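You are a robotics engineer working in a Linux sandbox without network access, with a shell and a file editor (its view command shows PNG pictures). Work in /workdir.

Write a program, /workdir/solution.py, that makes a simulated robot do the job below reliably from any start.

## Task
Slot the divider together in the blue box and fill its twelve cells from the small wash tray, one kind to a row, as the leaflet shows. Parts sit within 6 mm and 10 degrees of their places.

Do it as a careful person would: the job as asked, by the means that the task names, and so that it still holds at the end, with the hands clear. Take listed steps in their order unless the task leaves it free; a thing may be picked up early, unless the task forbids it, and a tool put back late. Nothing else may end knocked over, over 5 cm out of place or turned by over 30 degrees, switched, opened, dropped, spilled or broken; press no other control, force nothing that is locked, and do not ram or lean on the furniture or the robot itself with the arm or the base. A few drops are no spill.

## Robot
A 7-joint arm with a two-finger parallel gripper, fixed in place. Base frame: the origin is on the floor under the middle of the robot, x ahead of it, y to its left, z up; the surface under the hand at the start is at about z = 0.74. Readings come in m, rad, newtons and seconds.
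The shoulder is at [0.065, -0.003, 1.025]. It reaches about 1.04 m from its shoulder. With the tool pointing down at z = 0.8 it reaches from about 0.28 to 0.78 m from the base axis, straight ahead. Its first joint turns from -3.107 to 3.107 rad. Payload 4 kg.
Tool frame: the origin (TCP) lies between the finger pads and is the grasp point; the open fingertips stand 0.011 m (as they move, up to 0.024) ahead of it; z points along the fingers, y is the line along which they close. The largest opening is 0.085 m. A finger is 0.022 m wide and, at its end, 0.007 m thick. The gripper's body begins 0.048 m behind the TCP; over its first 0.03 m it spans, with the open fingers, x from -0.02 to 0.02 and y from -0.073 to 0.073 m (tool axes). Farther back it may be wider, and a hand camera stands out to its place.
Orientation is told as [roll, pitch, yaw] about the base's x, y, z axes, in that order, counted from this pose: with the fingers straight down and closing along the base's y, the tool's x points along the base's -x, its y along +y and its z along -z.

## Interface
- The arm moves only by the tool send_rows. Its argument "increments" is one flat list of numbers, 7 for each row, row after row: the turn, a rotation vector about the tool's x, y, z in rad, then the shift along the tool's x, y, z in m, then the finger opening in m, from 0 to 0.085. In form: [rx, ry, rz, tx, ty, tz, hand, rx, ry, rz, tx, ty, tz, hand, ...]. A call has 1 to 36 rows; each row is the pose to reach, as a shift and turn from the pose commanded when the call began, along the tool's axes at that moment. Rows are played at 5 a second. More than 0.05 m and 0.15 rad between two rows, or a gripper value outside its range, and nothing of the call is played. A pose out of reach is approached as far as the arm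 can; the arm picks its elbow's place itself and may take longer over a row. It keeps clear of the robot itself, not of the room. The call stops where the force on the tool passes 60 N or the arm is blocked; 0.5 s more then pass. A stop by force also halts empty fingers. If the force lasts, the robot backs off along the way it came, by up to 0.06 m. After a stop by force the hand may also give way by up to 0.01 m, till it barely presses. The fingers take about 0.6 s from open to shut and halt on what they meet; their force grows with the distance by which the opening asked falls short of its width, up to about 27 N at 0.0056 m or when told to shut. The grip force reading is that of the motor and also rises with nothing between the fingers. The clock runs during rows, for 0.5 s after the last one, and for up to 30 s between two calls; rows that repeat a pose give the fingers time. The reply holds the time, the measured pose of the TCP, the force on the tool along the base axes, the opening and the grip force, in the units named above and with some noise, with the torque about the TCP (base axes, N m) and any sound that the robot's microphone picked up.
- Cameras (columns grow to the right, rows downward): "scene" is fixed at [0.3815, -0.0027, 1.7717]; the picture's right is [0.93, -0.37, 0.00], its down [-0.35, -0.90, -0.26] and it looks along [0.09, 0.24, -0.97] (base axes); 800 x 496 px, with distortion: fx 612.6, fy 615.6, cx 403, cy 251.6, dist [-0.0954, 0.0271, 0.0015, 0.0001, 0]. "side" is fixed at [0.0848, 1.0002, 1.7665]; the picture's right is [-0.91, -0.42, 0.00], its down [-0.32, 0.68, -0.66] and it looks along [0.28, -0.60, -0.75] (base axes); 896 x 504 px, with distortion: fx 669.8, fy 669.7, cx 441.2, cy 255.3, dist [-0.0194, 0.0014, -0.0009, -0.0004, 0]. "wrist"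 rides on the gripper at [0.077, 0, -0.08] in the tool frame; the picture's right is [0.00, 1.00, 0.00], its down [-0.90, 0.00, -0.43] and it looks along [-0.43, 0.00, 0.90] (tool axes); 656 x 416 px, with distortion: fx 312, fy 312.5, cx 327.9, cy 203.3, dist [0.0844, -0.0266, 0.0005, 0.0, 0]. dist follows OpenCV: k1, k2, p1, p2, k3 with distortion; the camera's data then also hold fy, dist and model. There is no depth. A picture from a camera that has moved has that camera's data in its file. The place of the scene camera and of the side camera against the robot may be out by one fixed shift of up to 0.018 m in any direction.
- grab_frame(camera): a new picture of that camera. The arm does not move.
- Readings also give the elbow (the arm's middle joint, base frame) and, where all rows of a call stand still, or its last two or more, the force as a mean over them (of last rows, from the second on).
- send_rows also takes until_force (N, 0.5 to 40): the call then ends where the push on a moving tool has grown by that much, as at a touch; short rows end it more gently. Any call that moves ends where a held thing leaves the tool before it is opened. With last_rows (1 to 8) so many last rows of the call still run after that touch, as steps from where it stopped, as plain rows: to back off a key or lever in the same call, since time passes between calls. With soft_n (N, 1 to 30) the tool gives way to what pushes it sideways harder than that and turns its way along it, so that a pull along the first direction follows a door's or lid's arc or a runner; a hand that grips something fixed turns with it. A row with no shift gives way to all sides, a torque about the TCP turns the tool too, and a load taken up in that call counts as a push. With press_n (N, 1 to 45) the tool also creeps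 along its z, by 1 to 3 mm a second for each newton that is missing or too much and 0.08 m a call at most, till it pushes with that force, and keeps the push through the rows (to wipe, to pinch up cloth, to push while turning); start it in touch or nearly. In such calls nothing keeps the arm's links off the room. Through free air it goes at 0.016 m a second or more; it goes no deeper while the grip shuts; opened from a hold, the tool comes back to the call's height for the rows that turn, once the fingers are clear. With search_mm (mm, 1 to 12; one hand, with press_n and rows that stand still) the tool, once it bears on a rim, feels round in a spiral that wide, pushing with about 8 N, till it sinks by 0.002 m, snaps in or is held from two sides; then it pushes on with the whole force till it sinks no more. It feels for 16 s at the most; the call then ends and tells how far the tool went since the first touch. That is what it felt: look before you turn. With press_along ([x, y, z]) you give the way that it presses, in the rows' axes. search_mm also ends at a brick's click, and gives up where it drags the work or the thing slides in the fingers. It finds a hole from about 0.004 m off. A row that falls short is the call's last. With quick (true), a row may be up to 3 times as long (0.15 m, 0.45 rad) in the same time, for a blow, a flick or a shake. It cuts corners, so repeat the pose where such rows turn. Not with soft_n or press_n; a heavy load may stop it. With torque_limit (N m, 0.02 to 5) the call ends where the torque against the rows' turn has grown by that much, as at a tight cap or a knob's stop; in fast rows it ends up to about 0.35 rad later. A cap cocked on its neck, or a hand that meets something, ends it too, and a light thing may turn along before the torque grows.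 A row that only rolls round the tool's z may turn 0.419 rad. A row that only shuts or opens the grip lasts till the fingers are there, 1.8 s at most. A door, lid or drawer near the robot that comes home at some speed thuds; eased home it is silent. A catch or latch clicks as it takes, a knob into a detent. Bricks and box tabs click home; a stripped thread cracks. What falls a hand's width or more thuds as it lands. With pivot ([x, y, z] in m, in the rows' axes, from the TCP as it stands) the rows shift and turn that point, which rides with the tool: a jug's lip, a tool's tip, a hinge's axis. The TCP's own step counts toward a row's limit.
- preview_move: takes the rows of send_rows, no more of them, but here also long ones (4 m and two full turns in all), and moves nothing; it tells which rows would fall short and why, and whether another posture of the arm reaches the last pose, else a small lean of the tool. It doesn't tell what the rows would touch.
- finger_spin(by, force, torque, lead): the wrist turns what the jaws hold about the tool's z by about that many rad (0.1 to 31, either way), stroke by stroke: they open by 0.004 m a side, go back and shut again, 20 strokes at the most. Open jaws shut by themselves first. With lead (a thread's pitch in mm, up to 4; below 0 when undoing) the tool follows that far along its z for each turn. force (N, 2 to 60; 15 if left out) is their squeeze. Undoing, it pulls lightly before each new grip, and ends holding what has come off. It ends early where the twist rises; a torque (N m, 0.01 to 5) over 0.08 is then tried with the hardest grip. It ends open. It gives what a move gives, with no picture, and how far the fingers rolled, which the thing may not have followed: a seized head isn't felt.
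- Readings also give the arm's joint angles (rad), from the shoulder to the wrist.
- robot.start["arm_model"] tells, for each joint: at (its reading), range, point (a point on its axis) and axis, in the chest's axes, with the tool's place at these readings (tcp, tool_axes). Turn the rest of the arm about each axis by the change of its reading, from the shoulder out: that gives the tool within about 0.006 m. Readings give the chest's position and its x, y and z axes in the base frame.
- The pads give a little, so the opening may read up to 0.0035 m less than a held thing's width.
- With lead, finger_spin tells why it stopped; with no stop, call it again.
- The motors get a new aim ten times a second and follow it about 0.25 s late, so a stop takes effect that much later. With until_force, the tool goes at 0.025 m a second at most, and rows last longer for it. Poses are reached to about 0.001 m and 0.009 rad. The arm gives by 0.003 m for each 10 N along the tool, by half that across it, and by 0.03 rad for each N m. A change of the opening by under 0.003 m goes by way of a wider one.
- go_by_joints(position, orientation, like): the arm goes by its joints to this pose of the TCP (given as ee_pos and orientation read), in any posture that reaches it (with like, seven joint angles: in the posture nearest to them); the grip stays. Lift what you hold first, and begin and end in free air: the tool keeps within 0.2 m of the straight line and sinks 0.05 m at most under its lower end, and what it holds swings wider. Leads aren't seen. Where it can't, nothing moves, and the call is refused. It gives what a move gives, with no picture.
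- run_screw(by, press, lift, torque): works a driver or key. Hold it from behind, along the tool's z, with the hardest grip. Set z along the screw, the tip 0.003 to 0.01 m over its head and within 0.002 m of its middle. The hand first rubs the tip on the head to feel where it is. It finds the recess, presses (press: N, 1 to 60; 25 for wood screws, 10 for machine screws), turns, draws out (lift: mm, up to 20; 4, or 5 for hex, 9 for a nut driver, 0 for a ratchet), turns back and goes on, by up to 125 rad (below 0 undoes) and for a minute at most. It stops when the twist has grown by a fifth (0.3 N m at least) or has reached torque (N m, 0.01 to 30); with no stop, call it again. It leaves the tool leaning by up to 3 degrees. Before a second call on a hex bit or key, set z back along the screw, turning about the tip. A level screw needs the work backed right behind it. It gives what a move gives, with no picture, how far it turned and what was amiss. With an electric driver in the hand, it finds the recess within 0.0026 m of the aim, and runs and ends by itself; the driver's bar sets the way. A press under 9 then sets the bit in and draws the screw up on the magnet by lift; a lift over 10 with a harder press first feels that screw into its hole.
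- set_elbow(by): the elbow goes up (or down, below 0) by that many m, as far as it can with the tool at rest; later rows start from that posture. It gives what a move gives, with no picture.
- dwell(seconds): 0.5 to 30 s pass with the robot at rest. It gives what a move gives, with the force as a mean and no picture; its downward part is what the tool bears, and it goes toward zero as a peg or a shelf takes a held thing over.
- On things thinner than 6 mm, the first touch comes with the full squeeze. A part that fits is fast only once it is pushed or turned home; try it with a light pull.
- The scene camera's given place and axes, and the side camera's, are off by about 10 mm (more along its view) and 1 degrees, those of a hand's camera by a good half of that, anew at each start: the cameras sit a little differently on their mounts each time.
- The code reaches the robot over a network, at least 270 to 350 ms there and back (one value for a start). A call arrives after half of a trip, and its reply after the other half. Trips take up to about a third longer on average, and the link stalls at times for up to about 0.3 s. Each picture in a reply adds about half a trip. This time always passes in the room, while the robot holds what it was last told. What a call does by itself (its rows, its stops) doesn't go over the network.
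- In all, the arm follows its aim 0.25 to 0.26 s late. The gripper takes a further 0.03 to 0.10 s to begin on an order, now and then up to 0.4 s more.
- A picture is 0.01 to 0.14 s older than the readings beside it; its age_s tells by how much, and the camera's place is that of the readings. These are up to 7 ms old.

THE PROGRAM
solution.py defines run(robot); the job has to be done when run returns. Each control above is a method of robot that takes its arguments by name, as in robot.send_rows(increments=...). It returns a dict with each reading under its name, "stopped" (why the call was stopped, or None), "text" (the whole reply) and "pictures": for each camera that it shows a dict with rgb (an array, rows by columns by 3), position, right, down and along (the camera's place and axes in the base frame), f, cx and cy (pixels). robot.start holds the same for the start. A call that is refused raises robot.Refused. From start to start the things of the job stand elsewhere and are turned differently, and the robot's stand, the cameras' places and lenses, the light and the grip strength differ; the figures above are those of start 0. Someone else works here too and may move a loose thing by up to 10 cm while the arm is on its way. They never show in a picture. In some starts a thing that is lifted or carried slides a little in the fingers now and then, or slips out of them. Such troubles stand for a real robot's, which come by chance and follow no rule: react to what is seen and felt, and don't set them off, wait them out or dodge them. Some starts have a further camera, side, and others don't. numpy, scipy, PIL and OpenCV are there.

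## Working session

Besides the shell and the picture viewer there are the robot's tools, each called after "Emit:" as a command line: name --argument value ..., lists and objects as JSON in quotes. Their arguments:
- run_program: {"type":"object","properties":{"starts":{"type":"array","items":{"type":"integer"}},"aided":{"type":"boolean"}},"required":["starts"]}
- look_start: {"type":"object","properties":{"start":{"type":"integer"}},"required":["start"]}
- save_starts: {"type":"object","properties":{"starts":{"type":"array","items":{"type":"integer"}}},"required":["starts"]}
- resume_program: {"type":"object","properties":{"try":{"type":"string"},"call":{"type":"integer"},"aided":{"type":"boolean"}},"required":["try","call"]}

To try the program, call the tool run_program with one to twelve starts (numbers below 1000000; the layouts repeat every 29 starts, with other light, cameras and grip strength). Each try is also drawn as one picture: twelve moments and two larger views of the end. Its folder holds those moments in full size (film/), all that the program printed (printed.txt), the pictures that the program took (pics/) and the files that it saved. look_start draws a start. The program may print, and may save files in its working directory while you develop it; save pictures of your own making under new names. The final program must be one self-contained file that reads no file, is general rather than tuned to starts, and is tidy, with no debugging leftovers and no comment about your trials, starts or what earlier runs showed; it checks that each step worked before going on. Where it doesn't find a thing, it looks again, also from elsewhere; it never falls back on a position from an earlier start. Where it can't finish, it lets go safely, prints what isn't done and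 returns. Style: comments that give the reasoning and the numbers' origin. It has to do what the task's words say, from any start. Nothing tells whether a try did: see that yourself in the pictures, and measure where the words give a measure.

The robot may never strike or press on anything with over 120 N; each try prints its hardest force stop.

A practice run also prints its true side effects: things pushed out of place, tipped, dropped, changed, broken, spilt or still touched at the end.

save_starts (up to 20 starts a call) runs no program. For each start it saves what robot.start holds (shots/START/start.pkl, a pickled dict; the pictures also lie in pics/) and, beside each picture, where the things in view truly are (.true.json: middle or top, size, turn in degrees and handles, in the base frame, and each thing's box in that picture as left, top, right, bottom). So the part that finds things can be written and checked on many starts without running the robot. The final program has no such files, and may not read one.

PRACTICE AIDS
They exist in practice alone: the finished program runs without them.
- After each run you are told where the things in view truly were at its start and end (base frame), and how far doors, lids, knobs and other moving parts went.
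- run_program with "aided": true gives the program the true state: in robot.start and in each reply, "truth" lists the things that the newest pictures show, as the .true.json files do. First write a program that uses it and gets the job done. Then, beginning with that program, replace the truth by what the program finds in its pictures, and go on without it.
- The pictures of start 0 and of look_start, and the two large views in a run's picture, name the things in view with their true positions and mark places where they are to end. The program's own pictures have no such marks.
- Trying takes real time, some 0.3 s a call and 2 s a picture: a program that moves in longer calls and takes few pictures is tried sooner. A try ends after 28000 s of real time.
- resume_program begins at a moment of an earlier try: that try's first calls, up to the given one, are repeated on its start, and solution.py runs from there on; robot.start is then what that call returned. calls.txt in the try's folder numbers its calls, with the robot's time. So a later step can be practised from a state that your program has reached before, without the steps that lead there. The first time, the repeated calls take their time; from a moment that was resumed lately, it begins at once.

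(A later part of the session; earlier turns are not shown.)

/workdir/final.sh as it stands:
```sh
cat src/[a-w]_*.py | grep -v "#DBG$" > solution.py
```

Emit:
run_program --starts '[2022,2016,2005,2002,2006]'

```text
start 2022: the program ran to its end; ended at 1049 s after 536 calls; force stops 0; side effects: none; picture: runs/038_start2022/film.png
truly, at the start (base frame, m): blue divider box middle [0.432, 0.483, 0.763], turned 150.0 degrees; long divider strip middle [0.326, 0.649, 0.771], turned -68.0 degrees; long divider strip middle [0.291, 0.635, 0.771], turned -68.0 degrees; short divider strip middle [0.256, 0.621, 0.771], turned -68.0 degrees; short divider strip middle [0.22, 0.607, 0.771], turned -68.0 degrees; short divider strip middle [0.185, 0.593, 0.771], turned -68.0 degrees; brass hose tail middle [0.359, 0.348, 0.77], turned 38.0 degrees; brass hose tail middle [0.317, 0.388, 0.77], turned -51.0 degrees; brass hose tail middle [0.665, 0.263, 0.776], turned 141.0 degrees; brass hose tail middle [0.686, 0.2, 0.77], turned 137.0 degrees; red capped nipple middle [0.424, 0.24, 0.769], turned 44.0 degrees; red capped nipple middle [0.828, 0.318, 0.769], turned -173.0 degrees; red capped nipple middle [0.481, 0.208, 0.769], turned -46.0 degrees; red capped nipple middle [0.778, 0.386, 0.769], turned 162.0 degrees; green collared coupling middle [0.745, 0.173, 0.768], turned -135.0 degrees; green collared coupling middle [0.627, 0.378, 0.774], turned 160.0 degrees
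truly, at the end (base frame, m): blue divider box middle [0.432, 0.482, 0.763], turned 150.0 degrees; long divider strip middle [0.443, 0.5, 0.765], turned 150.0 degrees; long divider strip middle [0.422, 0.463, 0.765], turned 150.0 degrees; short divider strip middle [0.469, 0.46, 0.765], turned -120.0 degrees; short divider strip middle [0.432, 0.482, 0.765], turned -120.0 degrees; short divider strip middle [0.396, 0.503, 0.765], turned -120.0 degrees; brass hose tail middle [0.472, 0.507, 0.776], turned 30.0 degrees; brass hose tail middle [0.436, 0.528, 0.776], turned -30.0 degrees; brass hose tail middle [0.508, 0.485, 0.776], turned 149.0 degrees; brass hose tail middle [0.401, 0.549, 0.776], turned -154.0 degrees; red capped nipple middle [0.378, 0.513, 0.775], turned -31.0 degrees; red capped nipple middle [0.451, 0.471, 0.775], turned 150.0 degrees; red capped nipple middle [0.414, 0.491, 0.775], turned -90.0 degrees; red capped nipple middle [0.486, 0.45, 0.775], turned 149.0 degrees; green collared coupling middle [0.357, 0.476, 0.774], turned -90.0 degrees; green collared coupling middle [0.465, 0.413, 0.774], turned 150.0 degrees
a red nipple slipped from the fingers; looking again
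a red nipple slipped from the fingers; looking again
The divider and all twelve fittings were seen in their places.

start 2016: the program ran to its end; ended at 887 s after 443 calls; force stops 0; side effects: none; picture: runs/038_start2016/film.png
truly, at the start (base frame, m): blue divider box middle [0.454, 0.352, 0.763], turned 30.0 degrees; long divider strip middle [0.301, 0.501, 0.771], turned -48.0 degrees; long divider strip middle [0.273, 0.475, 0.771], turned -48.0 degrees; short divider strip middle [0.245, 0.45, 0.771], turned -48.0 degrees; short divider strip middle [0.217, 0.424, 0.771], turned -48.0 degrees; short divider strip middle [0.189, 0.398, 0.771], turned -48.0 degrees; brass hose tail middle [0.356, 0.196, 0.77], turned -156.0 degrees; brass hose tail middle [0.608, -0.05, 0.77], turned -80.0 degrees; brass hose tail middle [0.665, 0.122, 0.776], turned 141.0 degrees; brass hose tail middle [0.433, 0.117, 0.77], turned -95.0 degrees; red capped nipple middle [0.843, 0.155, 0.769], turned 36.0 degrees; red capped nipple middle [0.506, 0.201, 0.769], turned -136.0 degrees; red capped nipple middle [0.341, 0.268, 0.769], turned -40.0 degrees; red capped nipple middle [0.74, 0.064, 0.769], turned 167.0 degrees; green collared coupling middle [0.627, 0.083, 0.774], turned -176.0 degrees; green collared coupling middle [0.495, 0.053, 0.768], turned -101.0 degrees
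truly, at the end (base frame, m): blue divider box middle [0.453, 0.351, 0.763], turned 30.0 degrees; long divider strip middle [0.443, 0.37, 0.765], turned -150.0 degrees; long divider strip middle [0.464, 0.333, 0.765], turned -150.0 degrees; short divider strip middle [0.489, 0.372, 0.765], turned -60.0 degrees; short divider strip middle [0.454, 0.352, 0.765], turned -60.0 degrees; short divider strip middle [0.417, 0.33, 0.765], turned -60.0 degrees; brass hose tail middle [0.414, 0.378, 0.776], turned -91.0 degrees; brass hose tail middle [0.374, 0.356, 0.776], turned 150.0 degrees; brass hose tail middle [0.488, 0.419, 0.776], turned 150.0 degrees; brass hose tail middle [0.451, 0.398, 0.776], turned -89.0 degrees; red capped nipple middle [0.507, 0.383, 0.775], turned -150.0 degrees; red capped nipple middle [0.472, 0.363, 0.775], turned -90.0 degrees; red capped nipple middle [0.435, 0.34, 0.775], turned -30.0 degrees; red capped nipple middle [0.396, 0.321, 0.775], turned 33.0 degrees; green collared coupling middle [0.493, 0.326, 0.774], turned -151.0 degrees; green collared coupling middle [0.418, 0.284, 0.774], turned -31.0 degrees
The divider and all twelve fittings were seen in their places.

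start 2005: the program ran to its end; ended at 833 s after 412 calls; force stops 0; side effects: none; picture: runs/038_start2005/film.png
truly, at the start (base frame, m): blue divider box middle [0.424, 0.494, 0.763], turned -132.0 degrees; long divider strip middle [0.307, 0.625, 0.771], turned -74.0 degrees; long divider strip middle [0.27, 0.614, 0.771], turned -74.0 degrees; short divider strip middle [0.234, 0.603, 0.771], turned -74.0 degrees; short divider strip middle [0.197, 0.593, 0.771], turned -74.0 degrees; short divider strip middle [0.161, 0.582, 0.771], turned -74.0 degrees; brass hose tail middle [0.533, 0.45, 0.77], turned -153.0 degrees; brass hose tail middle [0.55, 0.301, 0.776], turned 157.0 degrees; brass hose tail middle [0.814, 0.282, 0.77], turned 113.0 degrees; brass hose tail middle [0.692, 0.165, 0.77], turned 9.0 degrees; red capped nipple middle [0.329, 0.382, 0.769], turned -121.0 degrees; red capped nipple middle [0.449, 0.32, 0.769], turned 168.0 degrees; red capped nipple middle [0.518, 0.379, 0.769], turned 180.0 degrees; red capped nipple middle [0.659, 0.119, 0.769], turned 132.0 degrees; green collared coupling middle [0.798, 0.379, 0.768], turned -138.0 degrees; green collared coupling middle [0.392, 0.274, 0.768], turned -80.0 degrees
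truly, at the end (base frame, m): blue divider box middle [0.424, 0.493, 0.763], turned -132.0 degrees; long divider strip middle [0.409, 0.507, 0.765], turned -132.0 degrees; long divider strip middle [0.44, 0.479, 0.765], turned -132.0 degrees; short divider strip middle [0.452, 0.523, 0.765], turned -42.0 degrees; short divider strip middle [0.424, 0.492, 0.765], turned -42.0 degrees; short divider strip middle [0.396, 0.462, 0.765], turned -42.0 degrees; brass hose tail middle [0.435, 0.568, 0.776], turned -133.0 degrees; brass hose tail middle [0.35, 0.475, 0.776], turned 167.0 degrees; brass hose tail middle [0.408, 0.537, 0.776], turned 108.0 degrees; brass hose tail middle [0.377, 0.507, 0.776], turned -132.0 degrees; red capped nipple middle [0.438, 0.508, 0.775], turned -133.0 degrees; red capped nipple middle [0.409, 0.477, 0.775], turned 166.0 degrees; red capped nipple middle [0.381, 0.446, 0.775], turned 167.0 degrees; red capped nipple middle [0.468, 0.539, 0.775], turned 166.0 degrees; green collared coupling middle [0.469, 0.481, 0.774], turned -72.0 degrees; green collared coupling middle [0.413, 0.419, 0.774], turned -15.0 degrees
The divider and all twelve fittings were seen in their places.

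start 2002: the program ran to its end; ended at 796 s after 408 calls; force stops 0; side effects: none; picture: runs/038_start2002/film.png
truly, at the start (base frame, m): blue divider box middle [0.453, 0.478, 0.763], turned 44.0 degrees; long divider strip middle [0.393, 0.641, 0.771], turned -66.0 degrees; long divider strip middle [0.359, 0.626, 0.771], turned -66.0 degrees; short divider strip middle [0.324, 0.61, 0.771], turned -66.0 degrees; short divider strip middle [0.289, 0.595, 0.771], turned -66.0 degrees; short divider strip middle [0.254, 0.579, 0.771], turned -66.0 degrees; brass hose tail middle [0.761, 0.184, 0.77], turned 17.0 degrees; brass hose tail middle [0.538, 0.378, 0.77], turned 16.0 degrees; brass hose tail middle [0.474, 0.257, 0.77], turned -63.0 degrees; brass hose tail middle [0.888, 0.277, 0.77], turned 83.0 degrees; red capped nipple middle [0.705, 0.122, 0.769], turned -127.0 degrees; red capped nipple middle [0.581, 0.156, 0.769], turned 110.0 degrees; red capped nipple middle [0.538, 0.196, 0.769], turned 18.0 degrees; red capped nipple middle [0.852, 0.371, 0.769], turned 54.0 degrees; green collared coupling middle [0.697, 0.225, 0.774], turned -176.0 degrees; green collared coupling middle [0.604, 0.425, 0.768], turned -78.0 degrees
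truly, at the end (base frame, m): blue divider box middle [0.453, 0.478, 0.763], turned 44.0 degrees; long divider strip middle [0.439, 0.493, 0.765], turned -136.0 degrees; long divider strip middle [0.468, 0.462, 0.765], turned -136.0 degrees; short divider strip middle [0.483, 0.506, 0.765], turned -46.0 degrees; short divider strip middle [0.454, 0.477, 0.765], turned -46.0 degrees; short divider strip middle [0.423, 0.448, 0.765], turned -46.0 degrees; brass hose tail middle [0.381, 0.463, 0.776], turned -16.0 degrees; brass hose tail middle [0.439, 0.523, 0.776], turned 44.0 degrees; brass hose tail middle [0.47, 0.551, 0.776], turned -17.0 degrees; brass hose tail middle [0.409, 0.493, 0.776], turned -135.0 degrees; red capped nipple middle [0.408, 0.435, 0.775], turned 105.0 degrees; red capped nipple middle [0.437, 0.462, 0.775], turned 163.0 degrees; red capped nipple middle [0.468, 0.492, 0.775], turned 44.0 degrees; red capped nipple middle [0.498, 0.523, 0.775], turned 44.0 degrees; green collared coupling middle [0.529, 0.493, 0.774], turned 165.0 degrees; green collared coupling middle [0.497, 0.462, 0.774], turned -136.0 degrees
The divider and all twelve fittings were seen in their places.

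start 2006: the program ran to its end; ended at 909 s after 459 calls; force stops 0; side effects: none; picture: runs/038_start2006/film.png
truly, at the start (base frame, m): blue divider box middle [0.507, 0.144, 0.763], turned -114.0 degrees; long divider strip middle [0.679, 0.382, 0.771], turned -75.0 degrees; long divider strip middle [0.643, 0.372, 0.771], turned -75.0 degrees; short divider strip middle [0.606, 0.362, 0.771], turned -75.0 degrees; short divider strip middle [0.569, 0.353, 0.771], turned -75.0 degrees; short divider strip middle [0.532, 0.343, 0.771], turned -75.0 degrees; brass hose tail middle [0.433, -0.094, 0.77], turned -67.0 degrees; brass hose tail middle [0.643, 0.033, 0.77], turned 45.0 degrees; brass hose tail middle [0.792, -0.223, 0.77], turned -178.0 degrees; brass hose tail middle [0.398, -0.167, 0.77], turned 132.0 degrees; red capped nipple middle [0.492, -0.285, 0.769], turned -30.0 degrees; red capped nipple middle [0.66, -0.13, 0.775], turned 105.0 degrees; red capped nipple middle [0.688, -0.242, 0.769], turned -36.0 degrees; red capped nipple middle [0.473, -0.004, 0.769], turned 37.0 degrees; green collared coupling middle [0.582, -0.29, 0.768], turned -50.0 degrees; green collared coupling middle [0.648, 0.167, 0.768], turned -86.0 degrees
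truly, at the end (base frame, m): blue divider box middle [0.507, 0.145, 0.763], turned -114.0 degrees; long divider strip middle [0.526, 0.137, 0.765], turned 66.0 degrees; long divider strip middle [0.488, 0.154, 0.765], turned -114.0 degrees; short divider strip middle [0.524, 0.184, 0.765], turned 156.0 degrees; short divider strip middle [0.507, 0.145, 0.765], turned 156.0 degrees; short divider strip middle [0.49, 0.107, 0.765], turned 156.0 degrees; brass hose tail middle [0.554, 0.147, 0.776], turned -55.0 degrees; brass hose tail middle [0.571, 0.186, 0.776], turned 65.0 degrees; brass hose tail middle [0.52, 0.071, 0.776], turned 126.0 degrees; brass hose tail middle [0.537, 0.109, 0.776], turned 125.0 degrees; red capped nipple middle [0.533, 0.201, 0.775], turned -56.0 degrees; red capped nipple middle [0.515, 0.163, 0.775], turned 127.0 degrees; red capped nipple middle [0.481, 0.087, 0.775], turned -59.0 degrees; red capped nipple middle [0.498, 0.126, 0.775], turned 65.0 degrees; green collared coupling middle [0.441, 0.106, 0.774], turned -113.0 degrees; green collared coupling middle [0.494, 0.221, 0.774], turned -55.0 degrees
the fingers missed a red nipple; looking again
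The divider and all twelve fittings were seen in their places.
```

```bash
cd /workdir && sort -k2 -n v/mem.txt | head -1; sort -k3 -n v/mem.txt | tail -1; python sumup.py 038 | cut -c1-250
```

```text
bash: line 257: setsid: command not found
bash: line 257: setsid: command not found
038_start2002 S 0 {l2, s3} []
038_start2005 S 0 {s3, l2} []
038_start2006 S 0 {l2, s3} [] | B:short | !the fingers missed a red nipple | S 9 {r4} []
038_start2016 S 0 {l2, s3} [] | B:long | B:short | B:short
038_start2022 S 0 {l2, s3} [] | !a red nipple slipped | S 9 {g4} [(red nipple, 53)] | !a red nipple slipped | S 11 {r2} [(red nipple, 53)] | via:red
```

```bash
cd /workdir && grep -n -B12 -A40 "fingers missed" runs/038_start2006/out.txt | grep -v "   pic" | cut -c1-200 | head -60
```

```text
303-   box [-0.51 -0.39  0.  ] 0.021 0.988 
304-   seated? ('hose tail', 0.063, 0.042, 0) [-0.37  0.34  0.  ] -0.075 0.865 
305-== red nipple [ 0.47 -0.    0.74] 0
306-   plan pitch 0 0.043 via None
307-   play 8  t 468.3 err [ 0.07 -0.74 -0.75] [-1.75  2.22 -0.55] z 0.887 F [ 0.5 -0.1  0.3] w 0.044 
309-   above [0.6  0.53 0.  ] -1.482 0.841 0.809 
310-   play 4  t 470.5 err [-1.89 -0.3   0.05] [-1.84  1.27  2.32] z 0.847 F [-0.2 -0.6 -0.2] w 0.044 
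311-   play 9 {'until_force': 4.0} t 473.2 err [-0.49 -0.2   0.55] [0.14 0.99 2.32] z 0.807 F [ 0.4  0.7 -0.3] w 0.044 
312-   play 4  t 475.2 err [-0.69 -0.2   0.45] [0.14 0.99 2.32] z 0.807 F [0.5 0.3 0.1] w 0.0 
313-   play 4  t 477.3 err [-0.69 -0.2   0.45] [0.14 0.99 2.32] z 0.807 F [-0.1 -0.4 -0.5] w 0.043 
314-   play 9 {'until_force': 12} t 480.0 err [-1.29 -0.    0.95] [0.   0.   2.32] z 0.848 F [-1.1  0.3  0.2] w 0.043 
315:TROUBLE the fingers missed a red nipple
316-   play 4  t 481.6 err [-1.29  0.1   0.95] [0.14 0.99 2.32] z 0.848 F [-0.4  0.5 -0.2] w 0.043 
317-   play 2  t 482.9 err [-2.09 -0.8   1.15] [-1.98  0.28  2.32] z 0.872 F [-0.6 -0.4 -0.1] w 0.043 
318-   play 4  t 484.8 err [-1.89 -0.6   1.15] [0.   0.   2.32] z 0.872 F [-0.6  0.3  1. ] w 0.009 
319-   play 13  t 488.2 err [-0.21  0.73  0.64] [ 0.66 -2.66 -1.74] z 1.055 F [-0.2 -0.5 -0.6] w 0.01 
321-   play 14  t 492.4 err [ 0.32 -0.34 -0.36] [ 1.84 -4.   -2.9 ] z 1.054 F [-0.5  0.6 -0.4] w 0.01 
323-   play 7  t 495.4 err [-1.31  1.93 -1.56] [-3.95  0.07  4.87] z 1.053 F [-0.3 -0.4  0.7] w 0.009 
325-   play 9  t 498.6 err [-0.24 -0.37  1.24] [ 1.36 -1.25 -4.26] z 1.056 F [0.3 0.4 0. ] w 0.009 
327-   play 13  t 502.9 err [-1.24  0.32  0.64] [ 1.39  1.22 -0.43] z 1.055 F [ 0.3  0.  -0.4] w 0.009 
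329-   play 8  t 508.6 err [-1.86 -1.19 -0.36] [-1.66 -3.48 -4.95] z 1.054 F [ 0.8 -0.4 -0.1] w 0.009 
331-   play 7  t 511.8 err [-1.54  1.48 -0.36] [-2.08 -3.88  3.09] z 1.054 F [-0.6  0.1 -0.2] w 0.009 
333-   play 6  t 514.4 err [0.27 0.05 2.04] [1.89 0.24 1.94] z 1.057 F [-0.2 -0.4 -0.6] w 0.009 
335-   play 7  t 517.4 err [-0.44 -1.31  0.64] [-1.81 -2.4   0.21] z 1.055 F [ 0.6  0.1 -0.5] w 0.009 
337-   play 3  t 519.3 err [-1.13 -0.16 -0.36] [-5.86 -3.37 -2.24] z 1.054 F [-0.1  0.3 -0.9] w 0.009 
339-   play 16  t 524.1 err [-1.05 -2.79 -0.38] [ 1.03 -2.82 -0.12] z 0.937 F [-0.5  0.8  0.1] w 0.009 
341-   box [4.41 0.03 0.  ] 0.141 0.561 
342-   play 13  t 528.2 err [-0.5   1.25  0.5 ] [-0.   -3.   -1.85] z 1.097 F [-0.1  0.   0. ] w 0.009 
344-   play 13  t 532.3 err [-0.34 -0.3  -0.58] [-1.88 -0.68 -0.12] z 0.937 F [-0.9 -0.9 -0.4] w 0.009 
346-   box [-0.13 -0.18  0.  ] -0.032 0.992 
347-   play 11  t 536.0 err [-0.07  0.14  0.72] [-1.    0.   -0.67] z 0.938 F [-0.3  0.4  0.8] w 0.009 
349-   box [ 0.27 -0.13  0.  ] -0.014 0.989 
350-   play 11  t 539.7 err [-0.81  1.06  0.42] [-5.12 -2.4   1.61] z 0.938 F [-1.1 -0.1 -0.8] w 0.009 
352-   box [0.01 0.15 0.  ] -0.031 0.986 
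353-box [506.98 145.73 740.  ] -114.251 fix [ 3.23  1.06 -7.38  3.09 -8.39 -6.07] [0.99 0.99 0.99]
354-   seated? ('hose tail', -0.021, 0.042, 0) [-0.37  0.13  0.  ] -0.434 0.901 
355-   seated? ('hose tail', 0.063, 0.042, 0) [-0.54  0.52  0.  ] 0.103 0.918 
```

```bash
cd /workdir && grep -n "^== red" runs/038_start2006/out.txt; sh final.sh && ./py lint.py | grep -v " top$"; wc -l solution.py; cp solution.py old/solution_039.py; nohup sh mem.sh > v/mem.txt 2>&1 & echo $! > /workdir/v/mem.pid; sleep 1; cat /workdir/v/mem.txt
```

```text
305:== red nipple [ 0.47 -0.    0.74] 0
359:== red nipple [0.56 0.   0.74] 0
386:== red nipple [ 0.49 -0.28  0.74] 0
415:== red nipple [ 0.66 -0.13  0.75] 0
440:== red nipple [ 0.69 -0.24  0.74] 0
unused ['_', 'run']
self attrs undefined {'mean'}
long [] words []
2077 solution.py
02:18:56 3611 27
```

Emit:
run_program --starts '[2023,2024,2025,2026,2027,2028,2029,4003,4011,4019,4027,4035]'

```text
start 2023: the program ran to its end; ended at 977 s after 505 calls; force stops 0; side effects: none; picture: runs/039_start2023/film.png
truly, at the start (base frame, m): blue divider box middle [0.36, 0.373, 0.763], turned -37.0 degrees; long divider strip middle [0.301, 0.595, 0.771], turned -44.0 degrees; long divider strip middle [0.275, 0.568, 0.771], turned -44.0 degrees; short divider strip middle [0.248, 0.54, 0.771], turned -44.0 degrees; short divider strip middle [0.222, 0.513, 0.771], turned -44.0 degrees; short divider strip middle [0.195, 0.486, 0.771], turned -44.0 degrees; brass hose tail middle [0.771, 0.156, 0.77], turned 25.0 degrees; brass hose tail middle [0.47, 0.256, 0.77], turned 105.0 degrees; brass hose tail middle [0.509, 0.321, 0.77], turned 173.0 degrees; brass hose tail middle [0.469, 0.476, 0.77], turned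 31.0 degrees; red capped nipple middle [0.701, 0.088, 0.769], turned -28.0 degrees; red capped nipple middle [0.779, 0.425, 0.769], turned -114.0 degrees; red capped nipple middle [0.581, 0.365, 0.769], turned 141.0 degrees; red capped nipple middle [0.518, 0.415, 0.769], turned -34.0 degrees; green collared coupling middle [0.607, 0.015, 0.768], turned -76.0 degrees; green collared coupling middle [0.323, 0.258, 0.768], turned -125.0 degrees
truly, at the end (base frame, m): blue divider box middle [0.356, 0.373, 0.763], turned -37.0 degrees; long divider strip middle [0.369, 0.39, 0.765], turned 143.0 degrees; long divider strip middle [0.344, 0.356, 0.765], turned 143.0 degrees; short divider strip middle [0.39, 0.347, 0.765], turned -127.0 degrees; short divider strip middle [0.322, 0.399, 0.765], turned -127.0 degrees; short divider strip middle [0.356, 0.373, 0.765], turned -127.0 degrees; brass hose tail middle [0.33, 0.444, 0.776], turned 22.0 degrees; brass hose tail middle [0.365, 0.42, 0.776], turned 143.0 degrees; brass hose tail middle [0.399, 0.393, 0.776], turned -157.0 degrees; brass hose tail middle [0.43, 0.368, 0.776], turned 30.0 degrees; red capped nipple middle [0.304, 0.412, 0.775], turned -157.0 degrees; red capped nipple middle [0.407, 0.335, 0.775], turned -37.0 degrees; red capped nipple middle [0.374, 0.36, 0.775], turned -157.0 degrees; red capped nipple middle [0.339, 0.384, 0.775], turned 24.0 degrees; green collared coupling middle [0.38, 0.302, 0.774], turned -153.0 degrees; green collared coupling middle [0.314, 0.353, 0.774], turned -97.0 degrees
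a hose tail slipped from the fingers; looking again
The divider and all twelve fittings were seen in their places.

start 2024: the program ran to its end; ended at 867 s after 429 calls; force stops 0; side effects: none; picture: runs/039_start2024/film.png
truly, at the start (base frame, m): blue divider box middle [0.544, 0.385, 0.763], turned -50.0 degrees; long divider strip middle [0.354, 0.548, 0.771], turned -44.0 degrees; long divider strip middle [0.328, 0.521, 0.771], turned -44.0 degrees; short divider strip middle [0.302, 0.493, 0.771], turned -44.0 degrees; short divider strip middle [0.275, 0.465, 0.771], turned -44.0 degrees; short divider strip middle [0.249, 0.438, 0.771], turned -44.0 degrees; brass hose tail middle [0.78, 0.081, 0.77], turned 50.0 degrees; brass hose tail middle [0.372, 0.401, 0.77], turned -153.0 degrees; brass hose tail middle [0.424, 0.271, 0.77], turned -47.0 degrees; brass hose tail middle [0.703, 0.036, 0.77], turned 16.0 degrees; red capped nipple middle [0.656, -0.046, 0.769], turned 160.0 degrees; red capped nipple middle [0.81, 0.151, 0.769], turned -135.0 degrees; red capped nipple middle [0.324, 0.365, 0.769], turned 179.0 degrees; red capped nipple middle [0.532, 0.061, 0.769], turned -116.0 degrees; green collared coupling middle [0.501, 0.116, 0.768], turned -22.0 degrees; green collared coupling middle [0.83, 0.318, 0.768], turned -62.0 degrees
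truly, at the end (base frame, m): blue divider box middle [0.542, 0.386, 0.763], turned -49.0 degrees; long divider strip middle [0.558, 0.4, 0.765], turned 131.0 degrees; long divider strip middle [0.526, 0.373, 0.765], turned 131.0 degrees; short divider strip middle [0.569, 0.355, 0.765], turned -139.0 degrees; short divider strip middle [0.514, 0.418, 0.765], turned -139.0 degrees; short divider strip middle [0.541, 0.386, 0.765], turned -139.0 degrees; brass hose tail middle [0.533, 0.46, 0.776], turned 70.0 degrees; brass hose tail middle [0.586, 0.398, 0.776], turned -169.0 degrees; brass hose tail middle [0.56, 0.431, 0.776], turned -50.0 degrees; brass hose tail middle [0.615, 0.367, 0.776], turned -168.0 degrees; red capped nipple middle [0.5, 0.435, 0.775], turned -49.0 degrees; red capped nipple middle [0.583, 0.342, 0.775], turned 11.0 degrees; red capped nipple middle [0.527, 0.402, 0.775], turned -169.0 degrees; red capped nipple middle [0.555, 0.369, 0.775], turned -48.0 degrees; green collared coupling middle [0.498, 0.375, 0.774], turned 11.0 degrees; green collared coupling middle [0.469, 0.406, 0.774], turned -168.0 degrees
The divider and all twelve fittings were seen in their places.

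start 2025: the program ran to its end; ended at 949 s after 456 calls; force stops 0; side effects: none; picture: runs/039_start2025/film.png
truly, at the start (base frame, m): blue divider box middle [0.526, 0.374, 0.763], turned -39.0 degrees; long divider strip middle [0.392, 0.554, 0.771], turned -36.0 degrees; long divider strip middle [0.37, 0.523, 0.771], turned -36.0 degrees; short divider strip middle [0.348, 0.492, 0.771], turned -36.0 degrees; short divider strip middle [0.325, 0.461, 0.771], turned -36.0 degrees; short divider strip middle [0.303, 0.431, 0.771], turned -36.0 degrees; brass hose tail middle [0.612, -0.007, 0.77], turned 135.0 degrees; brass hose tail middle [0.436, 0.218, 0.77], turned -25.0 degrees; brass hose tail middle [0.874, 0.174, 0.77], turned 9.0 degrees; brass hose tail middle [0.384, 0.335, 0.77], turned 116.0 degrees; red capped nipple middle [0.544, 0.051, 0.769], turned 46.0 degrees; red capped nipple middle [0.503, 0.239, 0.769], turned -52.0 degrees; red capped nipple middle [0.659, 0.198, 0.775], turned 146.0 degrees; red capped nipple middle [0.823, 0.331, 0.769], turned 22.0 degrees; green collared coupling middle [0.502, 0.099, 0.768], turned -57.0 degrees; green collared coupling middle [0.697, 0.236, 0.774], turned 160.0 degrees
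truly, at the end (base frame, m): blue divider box middle [0.525, 0.374, 0.763], turned -39.0 degrees; long divider strip middle [0.538, 0.39, 0.765], turned 141.0 degrees; long divider strip middle [0.513, 0.358, 0.765], turned 141.0 degrees; short divider strip middle [0.558, 0.348, 0.765], turned -128.0 degrees; short divider strip middle [0.525, 0.374, 0.765], turned -129.0 degrees; short divider strip middle [0.492, 0.4, 0.765], turned -129.0 degrees; brass hose tail middle [0.568, 0.393, 0.776], turned -159.0 degrees; brass hose tail middle [0.534, 0.42, 0.776], turned 21.0 degrees; brass hose tail middle [0.503, 0.446, 0.776], turned 81.0 degrees; brass hose tail middle [0.6, 0.366, 0.776], turned 81.0 degrees; red capped nipple middle [0.541, 0.36, 0.775], turned 81.0 degrees; red capped nipple middle [0.508, 0.386, 0.775], turned -38.0 degrees; red capped nipple middle [0.573, 0.335, 0.775], turned 142.0 degrees; red capped nipple middle [0.476, 0.412, 0.775], turned -98.0 degrees; green collared coupling middle [0.483, 0.354, 0.774], turned -39.0 degrees; green collared coupling middle [0.516, 0.328, 0.774], turned -159.0 degrees
the fingers missed a green coupling; looking again
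The divider and all twelve fittings were seen in their places.

start 2026: the program ran to its end; ended at 789 s after 399 calls; force stops 0; side effects: none; picture: runs/039_start2026/film.png
truly, at the start (base frame, m): blue divider box middle [0.404, 0.427, 0.763], turned -41.0 degrees; long divider strip middle [0.244, 0.573, 0.771], turned -73.0 degrees; long divider strip middle [0.208, 0.561, 0.771], turned -73.0 degrees; short divider strip middle [0.171, 0.55, 0.771], turned -73.0 degrees; short divider strip middle [0.135, 0.538, 0.771], turned -73.0 degrees; short divider strip middle [0.099, 0.527, 0.771], turned -73.0 degrees; brass hose tail middle [0.36, 0.245, 0.77], turned -158.0 degrees; brass hose tail middle [0.183, 0.355, 0.77], turned -126.0 degrees; brass hose tail middle [0.76, 0.254, 0.77], turned -63.0 degrees; brass hose tail middle [0.555, 0.036, 0.77], turned 136.0 degrees; red capped nipple middle [0.23, 0.387, 0.769], turned -110.0 degrees; red capped nipple middle [0.556, 0.229, 0.775], turned 52.0 degrees; red capped nipple middle [0.448, 0.287, 0.769], turned 118.0 degrees; red capped nipple middle [0.694, 0.267, 0.769], turned 59.0 degrees; green collared coupling middle [0.666, 0.152, 0.768], turned 18.0 degrees; green collared coupling middle [0.383, 0.159, 0.768], turned 108.0 degrees
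truly, at the end (base frame, m): blue divider box middle [0.403, 0.424, 0.763], turned -40.0 degrees; long divider strip middle [0.416, 0.44, 0.765], turned -40.0 degrees; long divider strip middle [0.388, 0.408, 0.765], turned -40.0 degrees; short divider strip middle [0.37, 0.451, 0.765], turned -131.0 degrees; short divider strip middle [0.434, 0.397, 0.765], turned -130.0 degrees; short divider strip middle [0.402, 0.424, 0.765], turned -130.0 degrees; brass hose tail middle [0.412, 0.47, 0.776], turned -160.0 degrees; brass hose tail middle [0.445, 0.442, 0.776], turned -101.0 degrees; brass hose tail middle [0.478, 0.415, 0.776], turned 20.0 degrees; brass hose tail middle [0.383, 0.498, 0.776], turned -160.0 degrees; red capped nipple middle [0.385, 0.436, 0.775], turned -101.0 degrees; red capped nipple middle [0.45, 0.382, 0.775], turned 140.0 degrees; red capped nipple middle [0.417, 0.409, 0.775], turned 80.0 degrees; red capped nipple middle [0.355, 0.464, 0.775], turned 138.0 degrees; green collared coupling middle [0.424, 0.351, 0.774], turned -41.0 degrees; green collared coupling middle [0.359, 0.406, 0.774], turned 140.0 degrees
The divider and all twelve fittings were seen in their places.

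start 2027: the program ran to its end; ended at 1365 s after 686 calls; force stops 0; side effects: none; picture: runs/039_start2027/film.png
truly, at the start (base frame, m): blue divider box middle [0.446, 0.458, 0.763], turned -51.0 degrees; long divider strip middle [0.25, 0.606, 0.771], turned -32.0 degrees; long divider strip middle [0.229, 0.574, 0.771], turned -32.0 degrees; short divider strip middle [0.209, 0.541, 0.771], turned -32.0 degrees; short divider strip middle [0.189, 0.509, 0.771], turned -32.0 degrees; short divider strip middle [0.168, 0.477, 0.771], turned -32.0 degrees; brass hose tail middle [0.358, 0.267, 0.77], turned -169.0 degrees; brass hose tail middle [0.295, 0.424, 0.77], turned -25.0 degrees; brass hose tail middle [0.708, 0.168, 0.77], turned -134.0 degrees; brass hose tail middle [0.446, 0.17, 0.77], turned -93.0 degrees; red capped nipple middle [0.372, 0.37, 0.769], turned 56.0 degrees; red capped nipple middle [0.77, 0.216, 0.769], turned 79.0 degrees; red capped nipple middle [0.568, 0.06, 0.769], turned -46.0 degrees; red capped nipple middle [0.668, 0.266, 0.775], turned 147.0 degrees; green collared coupling middle [0.778, 0.333, 0.768], turned -95.0 degrees; green collared coupling middle [0.676, 0.112, 0.768], turned 177.0 degrees
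truly, at the end (base frame, m): blue divider box middle [0.445, 0.458, 0.763], turned -51.0 degrees; long divider strip middle [0.461, 0.471, 0.765], turned -51.0 degrees; long divider strip middle [0.429, 0.444, 0.765], turned -51.0 degrees; short divider strip middle [0.418, 0.49, 0.765], turned -141.0 degrees; short divider strip middle [0.445, 0.458, 0.765], turned -141.0 degrees; short divider strip middle [0.471, 0.425, 0.765], turned -141.0 degrees; brass hose tail middle [0.491, 0.467, 0.776], turned -170.0 degrees; brass hose tail middle [0.437, 0.534, 0.776], turned 9.0 degrees; brass hose tail middle [0.518, 0.435, 0.776], turned -110.0 degrees; brass hose tail middle [0.464, 0.501, 0.776], turned -111.0 degrees; red capped nipple middle [0.431, 0.473, 0.775], turned 70.0 degrees; red capped nipple middle [0.406, 0.506, 0.775], turned 70.0 degrees; red capped nipple middle [0.484, 0.409, 0.775], turned 11.0 degrees; red capped nipple middle [0.458, 0.44, 0.775], turned -171.0 degrees; green collared coupling middle [0.374, 0.479, 0.774], turned -112.0 degrees; green collared coupling middle [0.452, 0.382, 0.774], turned 69.0 degrees
the fingers missed a red nipple; looking again
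a red nipple slipped from the fingers; looking again
a red nipple slipped from the fingers; looking again
a red nipple slipped from the fingers; looking again
The divider and all twelve fittings were seen in their places.

start 2028: the program ran to its end; ended at 787 s after 393 calls; force stops 0; side effects: none; picture: runs/039_start2028/film.png
truly, at the start (base frame, m): blue divider box middle [0.448, 0.393, 0.763], turned -46.0 degrees; long divider strip middle [0.311, 0.581, 0.771], turned -41.0 degrees; long divider strip middle [0.286, 0.552, 0.771], turned -41.0 degrees; short divider strip middle [0.261, 0.524, 0.771], turned -41.0 degrees; short divider strip middle [0.237, 0.495, 0.771], turned -41.0 degrees; short divider strip middle [0.212, 0.466, 0.771], turned -41.0 degrees; brass hose tail middle [0.591, 0.195, 0.776], turned 161.0 degrees; brass hose tail middle [0.264, 0.335, 0.77], turned 169.0 degrees; brass hose tail middle [0.632, 0.005, 0.77], turned -14.0 degrees; brass hose tail middle [0.399, 0.243, 0.77], turned -48.0 degrees; red capped nipple middle [0.341, 0.311, 0.769], turned -69.0 degrees; red capped nipple middle [0.715, 0.282, 0.769], turned -58.0 degrees; red capped nipple middle [0.519, 0.282, 0.769], turned 9.0 degrees; red capped nipple middle [0.788, 0.167, 0.769], turned -49.0 degrees; green collared coupling middle [0.694, 0.115, 0.768], turned -105.0 degrees; green collared coupling middle [0.789, 0.33, 0.768], turned 105.0 degrees
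truly, at the end (base frame, m): blue divider box middle [0.448, 0.393, 0.763], turned -46.0 degrees; long divider strip middle [0.463, 0.407, 0.765], turned -46.0 degrees; long divider strip middle [0.433, 0.378, 0.765], turned -46.0 degrees; short divider strip middle [0.477, 0.363, 0.765], turned -136.0 degrees; short divider strip middle [0.418, 0.423, 0.765], turned -136.0 degrees; short divider strip middle [0.448, 0.393, 0.765], turned -136.0 degrees; brass hose tail middle [0.434, 0.467, 0.776], turned -166.0 degrees; brass hose tail middle [0.493, 0.408, 0.776], turned -166.0 degrees; brass hose tail middle [0.522, 0.378, 0.776], turned 133.0 degrees; brass hose tail middle [0.464, 0.437, 0.776], turned 15.0 degrees; red capped nipple middle [0.433, 0.407, 0.775], turned -46.0 degrees; red capped nipple middle [0.492, 0.348, 0.775], turned -105.0 degrees; red capped nipple middle [0.462, 0.378, 0.775], turned 14.0 degrees; red capped nipple middle [0.406, 0.437, 0.775], turned -47.0 degrees; green collared coupling middle [0.461, 0.319, 0.774], turned -166.0 degrees; green collared coupling middle [0.374, 0.41, 0.774], turned 74.0 degrees
The divider and all twelve fittings were seen in their places.

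start 2029: the program ran to its end; ended at 805 s after 417 calls; force stops 0; side effects: none; picture: runs/039_start2029/film.png
truly, at the start (base frame, m): blue divider box middle [0.418, 0.406, 0.763], turned 131.0 degrees; long divider strip middle [0.298, 0.565, 0.771], turned -54.0 degrees; long divider strip middle [0.267, 0.543, 0.771], turned -54.0 degrees; short divider strip middle [0.236, 0.521, 0.771], turned -54.0 degrees; short divider strip middle [0.205, 0.499, 0.771], turned -54.0 degrees; short divider strip middle [0.174, 0.476, 0.771], turned -54.0 degrees; brass hose tail middle [0.297, 0.315, 0.77], turned -3.0 degrees; brass hose tail middle [0.696, 0.345, 0.77], turned 88.0 degrees; brass hose tail middle [0.567, -0.02, 0.77], turned 116.0 degrees; brass hose tail middle [0.656, 0.059, 0.77], turned -33.0 degrees; red capped nipple middle [0.788, 0.346, 0.769], turned -46.0 degrees; red capped nipple middle [0.468, 0.076, 0.769], turned -173.0 degrees; red capped nipple middle [0.388, 0.274, 0.769], turned -124.0 degrees; red capped nipple middle [0.386, 0.124, 0.769], turned 88.0 degrees; green collared coupling middle [0.733, 0.117, 0.768], turned -169.0 degrees; green collared coupling middle [0.591, 0.272, 0.774], turned 160.0 degrees
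truly, at the end (base frame, m): blue divider box middle [0.418, 0.405, 0.763], turned 131.0 degrees; long divider strip middle [0.434, 0.419, 0.765], turned -49.0 degrees; long divider strip middle [0.402, 0.391, 0.765], turned -49.0 degrees; short divider strip middle [0.39, 0.437, 0.765], turned -139.0 degrees; short divider strip middle [0.418, 0.404, 0.765], turned -139.0 degrees; short divider strip middle [0.446, 0.373, 0.765], turned -139.0 degrees; brass hose tail middle [0.464, 0.416, 0.776], turned 10.0 degrees; brass hose tail middle [0.491, 0.387, 0.776], turned 132.0 degrees; brass hose tail middle [0.437, 0.448, 0.776], turned -169.0 degrees; brass hose tail middle [0.409, 0.48, 0.776], turned 12.0 degrees; red capped nipple middle [0.46, 0.358, 0.775], turned -108.0 degrees; red capped nipple middle [0.431, 0.387, 0.775], turned -168.0 degrees; red capped nipple middle [0.375, 0.452, 0.775], turned -169.0 degrees; red capped nipple middle [0.404, 0.419, 0.775], turned 130.0 degrees; green collared coupling middle [0.345, 0.423, 0.774], turned 71.0 degrees; green collared coupling middle [0.429, 0.33, 0.774], turned -109.0 degrees
The divider and all twelve fittings were seen in their places.

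start 4003: the program ran to its end; ended at 818 s after 421 calls; force stops 0; side effects: none; picture: runs/039_start4003/film.png
truly, at the start (base frame, m): blue divider box middle [0.453, 0.478, 0.763], turned 44.0 degrees; long divider strip middle [0.393, 0.641, 0.771], turned -66.0 degrees; long divider strip middle [0.359, 0.626, 0.771], turned -66.0 degrees; short divider strip middle [0.324, 0.61, 0.771], turned -66.0 degrees; short divider strip middle [0.289, 0.595, 0.771], turned -66.0 degrees; short divider strip middle [0.254, 0.579, 0.771], turned -66.0 degrees; brass hose tail middle [0.761, 0.184, 0.77], turned 17.0 degrees; brass hose tail middle [0.538, 0.378, 0.77], turned 16.0 degrees; brass hose tail middle [0.474, 0.257, 0.77], turned -63.0 degrees; brass hose tail middle [0.888, 0.277, 0.77], turned 83.0 degrees; red capped nipple middle [0.705, 0.122, 0.769], turned -127.0 degrees; red capped nipple middle [0.581, 0.156, 0.769], turned 110.0 degrees; red capped nipple middle [0.538, 0.196, 0.769], turned 18.0 degrees; red capped nipple middle [0.852, 0.371, 0.769], turned 54.0 degrees; green collared coupling middle [0.697, 0.225, 0.774], turned -176.0 degrees; green collared coupling middle [0.604, 0.425, 0.768], turned -78.0 degrees
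truly, at the end (base frame, m): blue divider box middle [0.454, 0.476, 0.763], turned 44.0 degrees; long divider strip middle [0.439, 0.491, 0.765], turned -136.0 degrees; long divider strip middle [0.469, 0.461, 0.765], turned -136.0 degrees; short divider strip middle [0.484, 0.504, 0.765], turned -46.0 degrees; short divider strip middle [0.454, 0.476, 0.765], turned -46.0 degrees; short divider strip middle [0.424, 0.446, 0.765], turned -46.0 degrees; brass hose tail middle [0.38, 0.461, 0.776], turned -17.0 degrees; brass hose tail middle [0.44, 0.521, 0.776], turned 44.0 degrees; brass hose tail middle [0.47, 0.55, 0.776], turned -15.0 degrees; brass hose tail middle [0.41, 0.492, 0.776], turned -136.0 degrees; red capped nipple middle [0.408, 0.43, 0.775], turned -136.0 degrees; red capped nipple middle [0.439, 0.461, 0.775], turned 165.0 degrees; red capped nipple middle [0.467, 0.49, 0.775], turned 44.0 degrees; red capped nipple middle [0.499, 0.52, 0.775], turned 104.0 degrees; green collared coupling middle [0.528, 0.491, 0.774], turned 164.0 degrees; green collared coupling middle [0.499, 0.46, 0.774], turned -136.0 degrees
The divider and all twelve fittings were seen in their places.

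start 4011: the program ran to its end; ended at 812 s after 408 calls; force stops 0; side effects: none; picture: runs/039_start4011/film.png
truly, at the start (base frame, m): blue divider box middle [0.509, 0.128, 0.763], turned 179.0 degrees; long divider strip middle [0.519, 0.343, 0.771], turned -102.0 degrees; long divider strip middle [0.482, 0.35, 0.771], turned -102.0 degrees; short divider strip middle [0.445, 0.358, 0.771], turned -102.0 degrees; short divider strip middle [0.408, 0.366, 0.771], turned -102.0 degrees; short divider strip middle [0.37, 0.374, 0.771], turned -102.0 degrees; brass hose tail middle [0.448, -0.281, 0.77], turned -55.0 degrees; brass hose tail middle [0.468, -0.017, 0.77], turned -157.0 degrees; brass hose tail middle [0.677, -0.241, 0.77], turned 131.0 degrees; brass hose tail middle [0.364, 0.146, 0.77], turned 174.0 degrees; red capped nipple middle [0.407, 0.004, 0.769], turned 95.0 degrees; red capped nipple middle [0.581, -0.244, 0.769], turned 0.0 degrees; red capped nipple middle [0.382, 0.226, 0.769], turned -85.0 degrees; red capped nipple middle [0.56, -0.184, 0.775], turned 102.0 degrees; green collared coupling middle [0.336, 0.006, 0.768], turned 112.0 degrees; green collared coupling middle [0.349, -0.277, 0.768], turned 13.0 degrees
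truly, at the end (base frame, m): blue divider box middle [0.509, 0.128, 0.763], turned 178.0 degrees; long divider strip middle [0.509, 0.149, 0.765], turned 178.0 degrees; long divider strip middle [0.508, 0.107, 0.765], turned 178.0 degrees; short divider strip middle [0.55, 0.126, 0.765], turned -92.0 degrees; short divider strip middle [0.508, 0.128, 0.765], turned -92.0 degrees; short divider strip middle [0.467, 0.129, 0.765], turned -92.0 degrees; brass hose tail middle [0.447, 0.172, 0.776], turned 178.0 degrees; brass hose tail middle [0.53, 0.169, 0.776], turned -61.0 degrees; brass hose tail middle [0.572, 0.167, 0.776], turned 178.0 degrees; brass hose tail middle [0.489, 0.171, 0.776], turned -122.0 degrees; red capped nipple middle [0.53, 0.127, 0.775], turned 119.0 degrees; red capped nipple middle [0.445, 0.129, 0.775], turned -2.0 degrees; red capped nipple middle [0.487, 0.128, 0.775], turned -122.0 degrees; red capped nipple middle [0.572, 0.126, 0.775], turned 120.0 degrees; green collared coupling middle [0.445, 0.087, 0.774], turned 178.0 degrees; green collared coupling middle [0.529, 0.087, 0.774], turned -1.0 degrees
The divider and all twelve fittings were seen in their places.

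start 4019: the program ran to its end; ended at 820 s after 410 calls; force stops 0; side effects: none; picture: runs/039_start4019/film.png
truly, at the start (base frame, m): blue divider box middle [0.539, 0.425, 0.763], turned -45.0 degrees; long divider strip middle [0.391, 0.543, 0.771], turned -63.0 degrees; long divider strip middle [0.357, 0.526, 0.771], turned -63.0 degrees; short divider strip middle [0.324, 0.509, 0.771], turned -63.0 degrees; short divider strip middle [0.29, 0.492, 0.771], turned -63.0 degrees; short divider strip middle [0.256, 0.474, 0.771], turned -63.0 degrees; brass hose tail middle [0.865, 0.264, 0.77], turned 180.0 degrees; brass hose tail middle [0.746, 0.089, 0.77], turned 97.0 degrees; brass hose tail middle [0.487, 0.266, 0.77], turned 139.0 degrees; brass hose tail middle [0.583, 0.192, 0.776], turned 164.0 degrees; red capped nipple middle [0.628, 0.055, 0.769], turned 109.0 degrees; red capped nipple middle [0.572, 0.285, 0.769], turned 28.0 degrees; red capped nipple middle [0.659, 0.269, 0.775], turned 146.0 degrees; red capped nipple middle [0.794, 0.331, 0.769], turned -39.0 degrees; green collared coupling middle [0.7, 0.004, 0.768], turned -106.0 degrees; green collared coupling middle [0.541, 0.133, 0.768], turned -65.0 degrees
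truly, at the end (base frame, m): blue divider box middle [0.536, 0.425, 0.763], turned -45.0 degrees; long divider strip middle [0.55, 0.44, 0.765], turned 135.0 degrees; long divider strip middle [0.521, 0.41, 0.765], turned 135.0 degrees; short divider strip middle [0.565, 0.395, 0.765], turned -135.0 degrees; short divider strip middle [0.536, 0.425, 0.765], turned -135.0 degrees; short divider strip middle [0.505, 0.454, 0.765], turned -135.0 degrees; brass hose tail middle [0.61, 0.41, 0.776], turned 136.0 degrees; brass hose tail middle [0.522, 0.499, 0.776], turned 135.0 degrees; brass hose tail middle [0.58, 0.44, 0.776], turned 134.0 degrees; brass hose tail middle [0.55, 0.47, 0.776], turned -164.0 degrees; red capped nipple middle [0.521, 0.441, 0.775], turned 136.0 degrees; red capped nipple middle [0.55, 0.409, 0.775], turned 74.0 degrees; red capped nipple middle [0.579, 0.381, 0.775], turned 135.0 degrees; red capped nipple middle [0.49, 0.468, 0.775], turned 15.0 degrees; green collared coupling middle [0.551, 0.353, 0.774], turned 75.0 degrees; green collared coupling middle [0.492, 0.411, 0.774], turned -45.0 degrees
The divider and all twelve fittings were seen in their places.

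start 4027: the program ran to its end; ended at 808 s after 408 calls; force stops 0; side effects: none; picture: runs/039_start4027/film.png
truly, at the start (base frame, m): blue divider box middle [0.404, 0.427, 0.763], turned -41.0 degrees; long divider strip middle [0.244, 0.573, 0.771], turned -73.0 degrees; long divider strip middle [0.208, 0.561, 0.771], turned -73.0 degrees; short divider strip middle [0.171, 0.55, 0.771], turned -73.0 degrees; short divider strip middle [0.135, 0.538, 0.771], turned -73.0 degrees; short divider strip middle [0.099, 0.527, 0.771], turned -73.0 degrees; brass hose tail middle [0.36, 0.245, 0.77], turned -158.0 degrees; brass hose tail middle [0.183, 0.355, 0.77], turned -126.0 degrees; brass hose tail middle [0.76, 0.254, 0.77], turned -63.0 degrees; brass hose tail middle [0.555, 0.036, 0.77], turned 136.0 degrees; red capped nipple middle [0.23, 0.387, 0.769], turned -110.0 degrees; red capped nipple middle [0.556, 0.229, 0.775], turned 52.0 degrees; red capped nipple middle [0.448, 0.287, 0.769], turned 118.0 degrees; red capped nipple middle [0.694, 0.267, 0.769], turned 59.0 degrees; green collared coupling middle [0.666, 0.152, 0.768], turned 18.0 degrees; green collared coupling middle [0.383, 0.159, 0.768], turned 108.0 degrees
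truly, at the end (base frame, m): blue divider box middle [0.404, 0.426, 0.763], turned -41.0 degrees; long divider strip middle [0.418, 0.442, 0.765], turned -41.0 degrees; long divider strip middle [0.39, 0.41, 0.765], turned -41.0 degrees; short divider strip middle [0.372, 0.453, 0.765], turned -131.0 degrees; short divider strip middle [0.436, 0.399, 0.765], turned -131.0 degrees; short divider strip middle [0.404, 0.426, 0.765], turned -131.0 degrees; brass hose tail middle [0.417, 0.47, 0.776], turned -102.0 degrees; brass hose tail middle [0.448, 0.444, 0.776], turned -100.0 degrees; brass hose tail middle [0.48, 0.416, 0.776], turned 19.0 degrees; brass hose tail middle [0.387, 0.498, 0.776], turned -160.0 degrees; red capped nipple middle [0.388, 0.439, 0.775], turned -102.0 degrees; red capped nipple middle [0.453, 0.383, 0.775], turned 140.0 degrees; red capped nipple middle [0.42, 0.412, 0.775], turned 79.0 degrees; red capped nipple middle [0.358, 0.466, 0.775], turned 139.0 degrees; green collared coupling middle [0.425, 0.355, 0.774], turned -102.0 degrees; green collared coupling middle [0.363, 0.408, 0.774], turned 138.0 degrees
The divider and all twelve fittings were seen in their places.

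start 4035: the program ran to its end; ended at 931 s after 475 calls; force stops 0; side effects: none; picture: runs/039_start4035/film.png
truly, at the start (base frame, m): blue divider box middle [0.424, 0.494, 0.763], turned -132.0 degrees; long divider strip middle [0.307, 0.625, 0.771], turned -74.0 degrees; long divider strip middle [0.27, 0.614, 0.771], turned -74.0 degrees; short divider strip middle [0.234, 0.603, 0.771], turned -74.0 degrees; short divider strip middle [0.197, 0.593, 0.771], turned -74.0 degrees; short divider strip middle [0.161, 0.582, 0.771], turned -74.0 degrees; brass hose tail middle [0.533, 0.45, 0.77], turned -153.0 degrees; brass hose tail middle [0.55, 0.301, 0.776], turned 157.0 degrees; brass hose tail middle [0.814, 0.282, 0.77], turned 113.0 degrees; brass hose tail middle [0.692, 0.165, 0.77], turned 9.0 degrees; red capped nipple middle [0.329, 0.382, 0.769], turned -121.0 degrees; red capped nipple middle [0.449, 0.32, 0.769], turned 168.0 degrees; red capped nipple middle [0.518, 0.379, 0.769], turned 180.0 degrees; red capped nipple middle [0.659, 0.119, 0.769], turned 132.0 degrees; green collared coupling middle [0.798, 0.379, 0.768], turned -138.0 degrees; green collared coupling middle [0.392, 0.274, 0.768], turned -80.0 degrees
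truly, at the end (base frame, m): blue divider box middle [0.424, 0.495, 0.763], turned -132.0 degrees; long divider strip middle [0.408, 0.509, 0.765], turned -132.0 degrees; long divider strip middle [0.44, 0.481, 0.765], turned -132.0 degrees; short divider strip middle [0.453, 0.526, 0.765], turned -42.0 degrees; short divider strip middle [0.424, 0.494, 0.765], turned -42.0 degrees; short divider strip middle [0.395, 0.464, 0.765], turned -42.0 degrees; brass hose tail middle [0.407, 0.539, 0.776], turned -132.0 degrees; brass hose tail middle [0.435, 0.569, 0.776], turned -133.0 degrees; brass hose tail middle [0.378, 0.507, 0.776], turned 107.0 degrees; brass hose tail middle [0.351, 0.476, 0.776], turned -13.0 degrees; red capped nipple middle [0.438, 0.51, 0.775], turned -133.0 degrees; red capped nipple middle [0.408, 0.479, 0.775], turned 168.0 degrees; red capped nipple middle [0.381, 0.449, 0.775], turned 167.0 degrees; red capped nipple middle [0.467, 0.54, 0.775], turned 167.0 degrees; green collared coupling middle [0.469, 0.482, 0.774], turned -72.0 degrees; green collared coupling middle [0.413, 0.421, 0.774], turned -14.0 degrees
a part does not sit as it should; looking again
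The divider and all twelve fittings were seen in their places.
```

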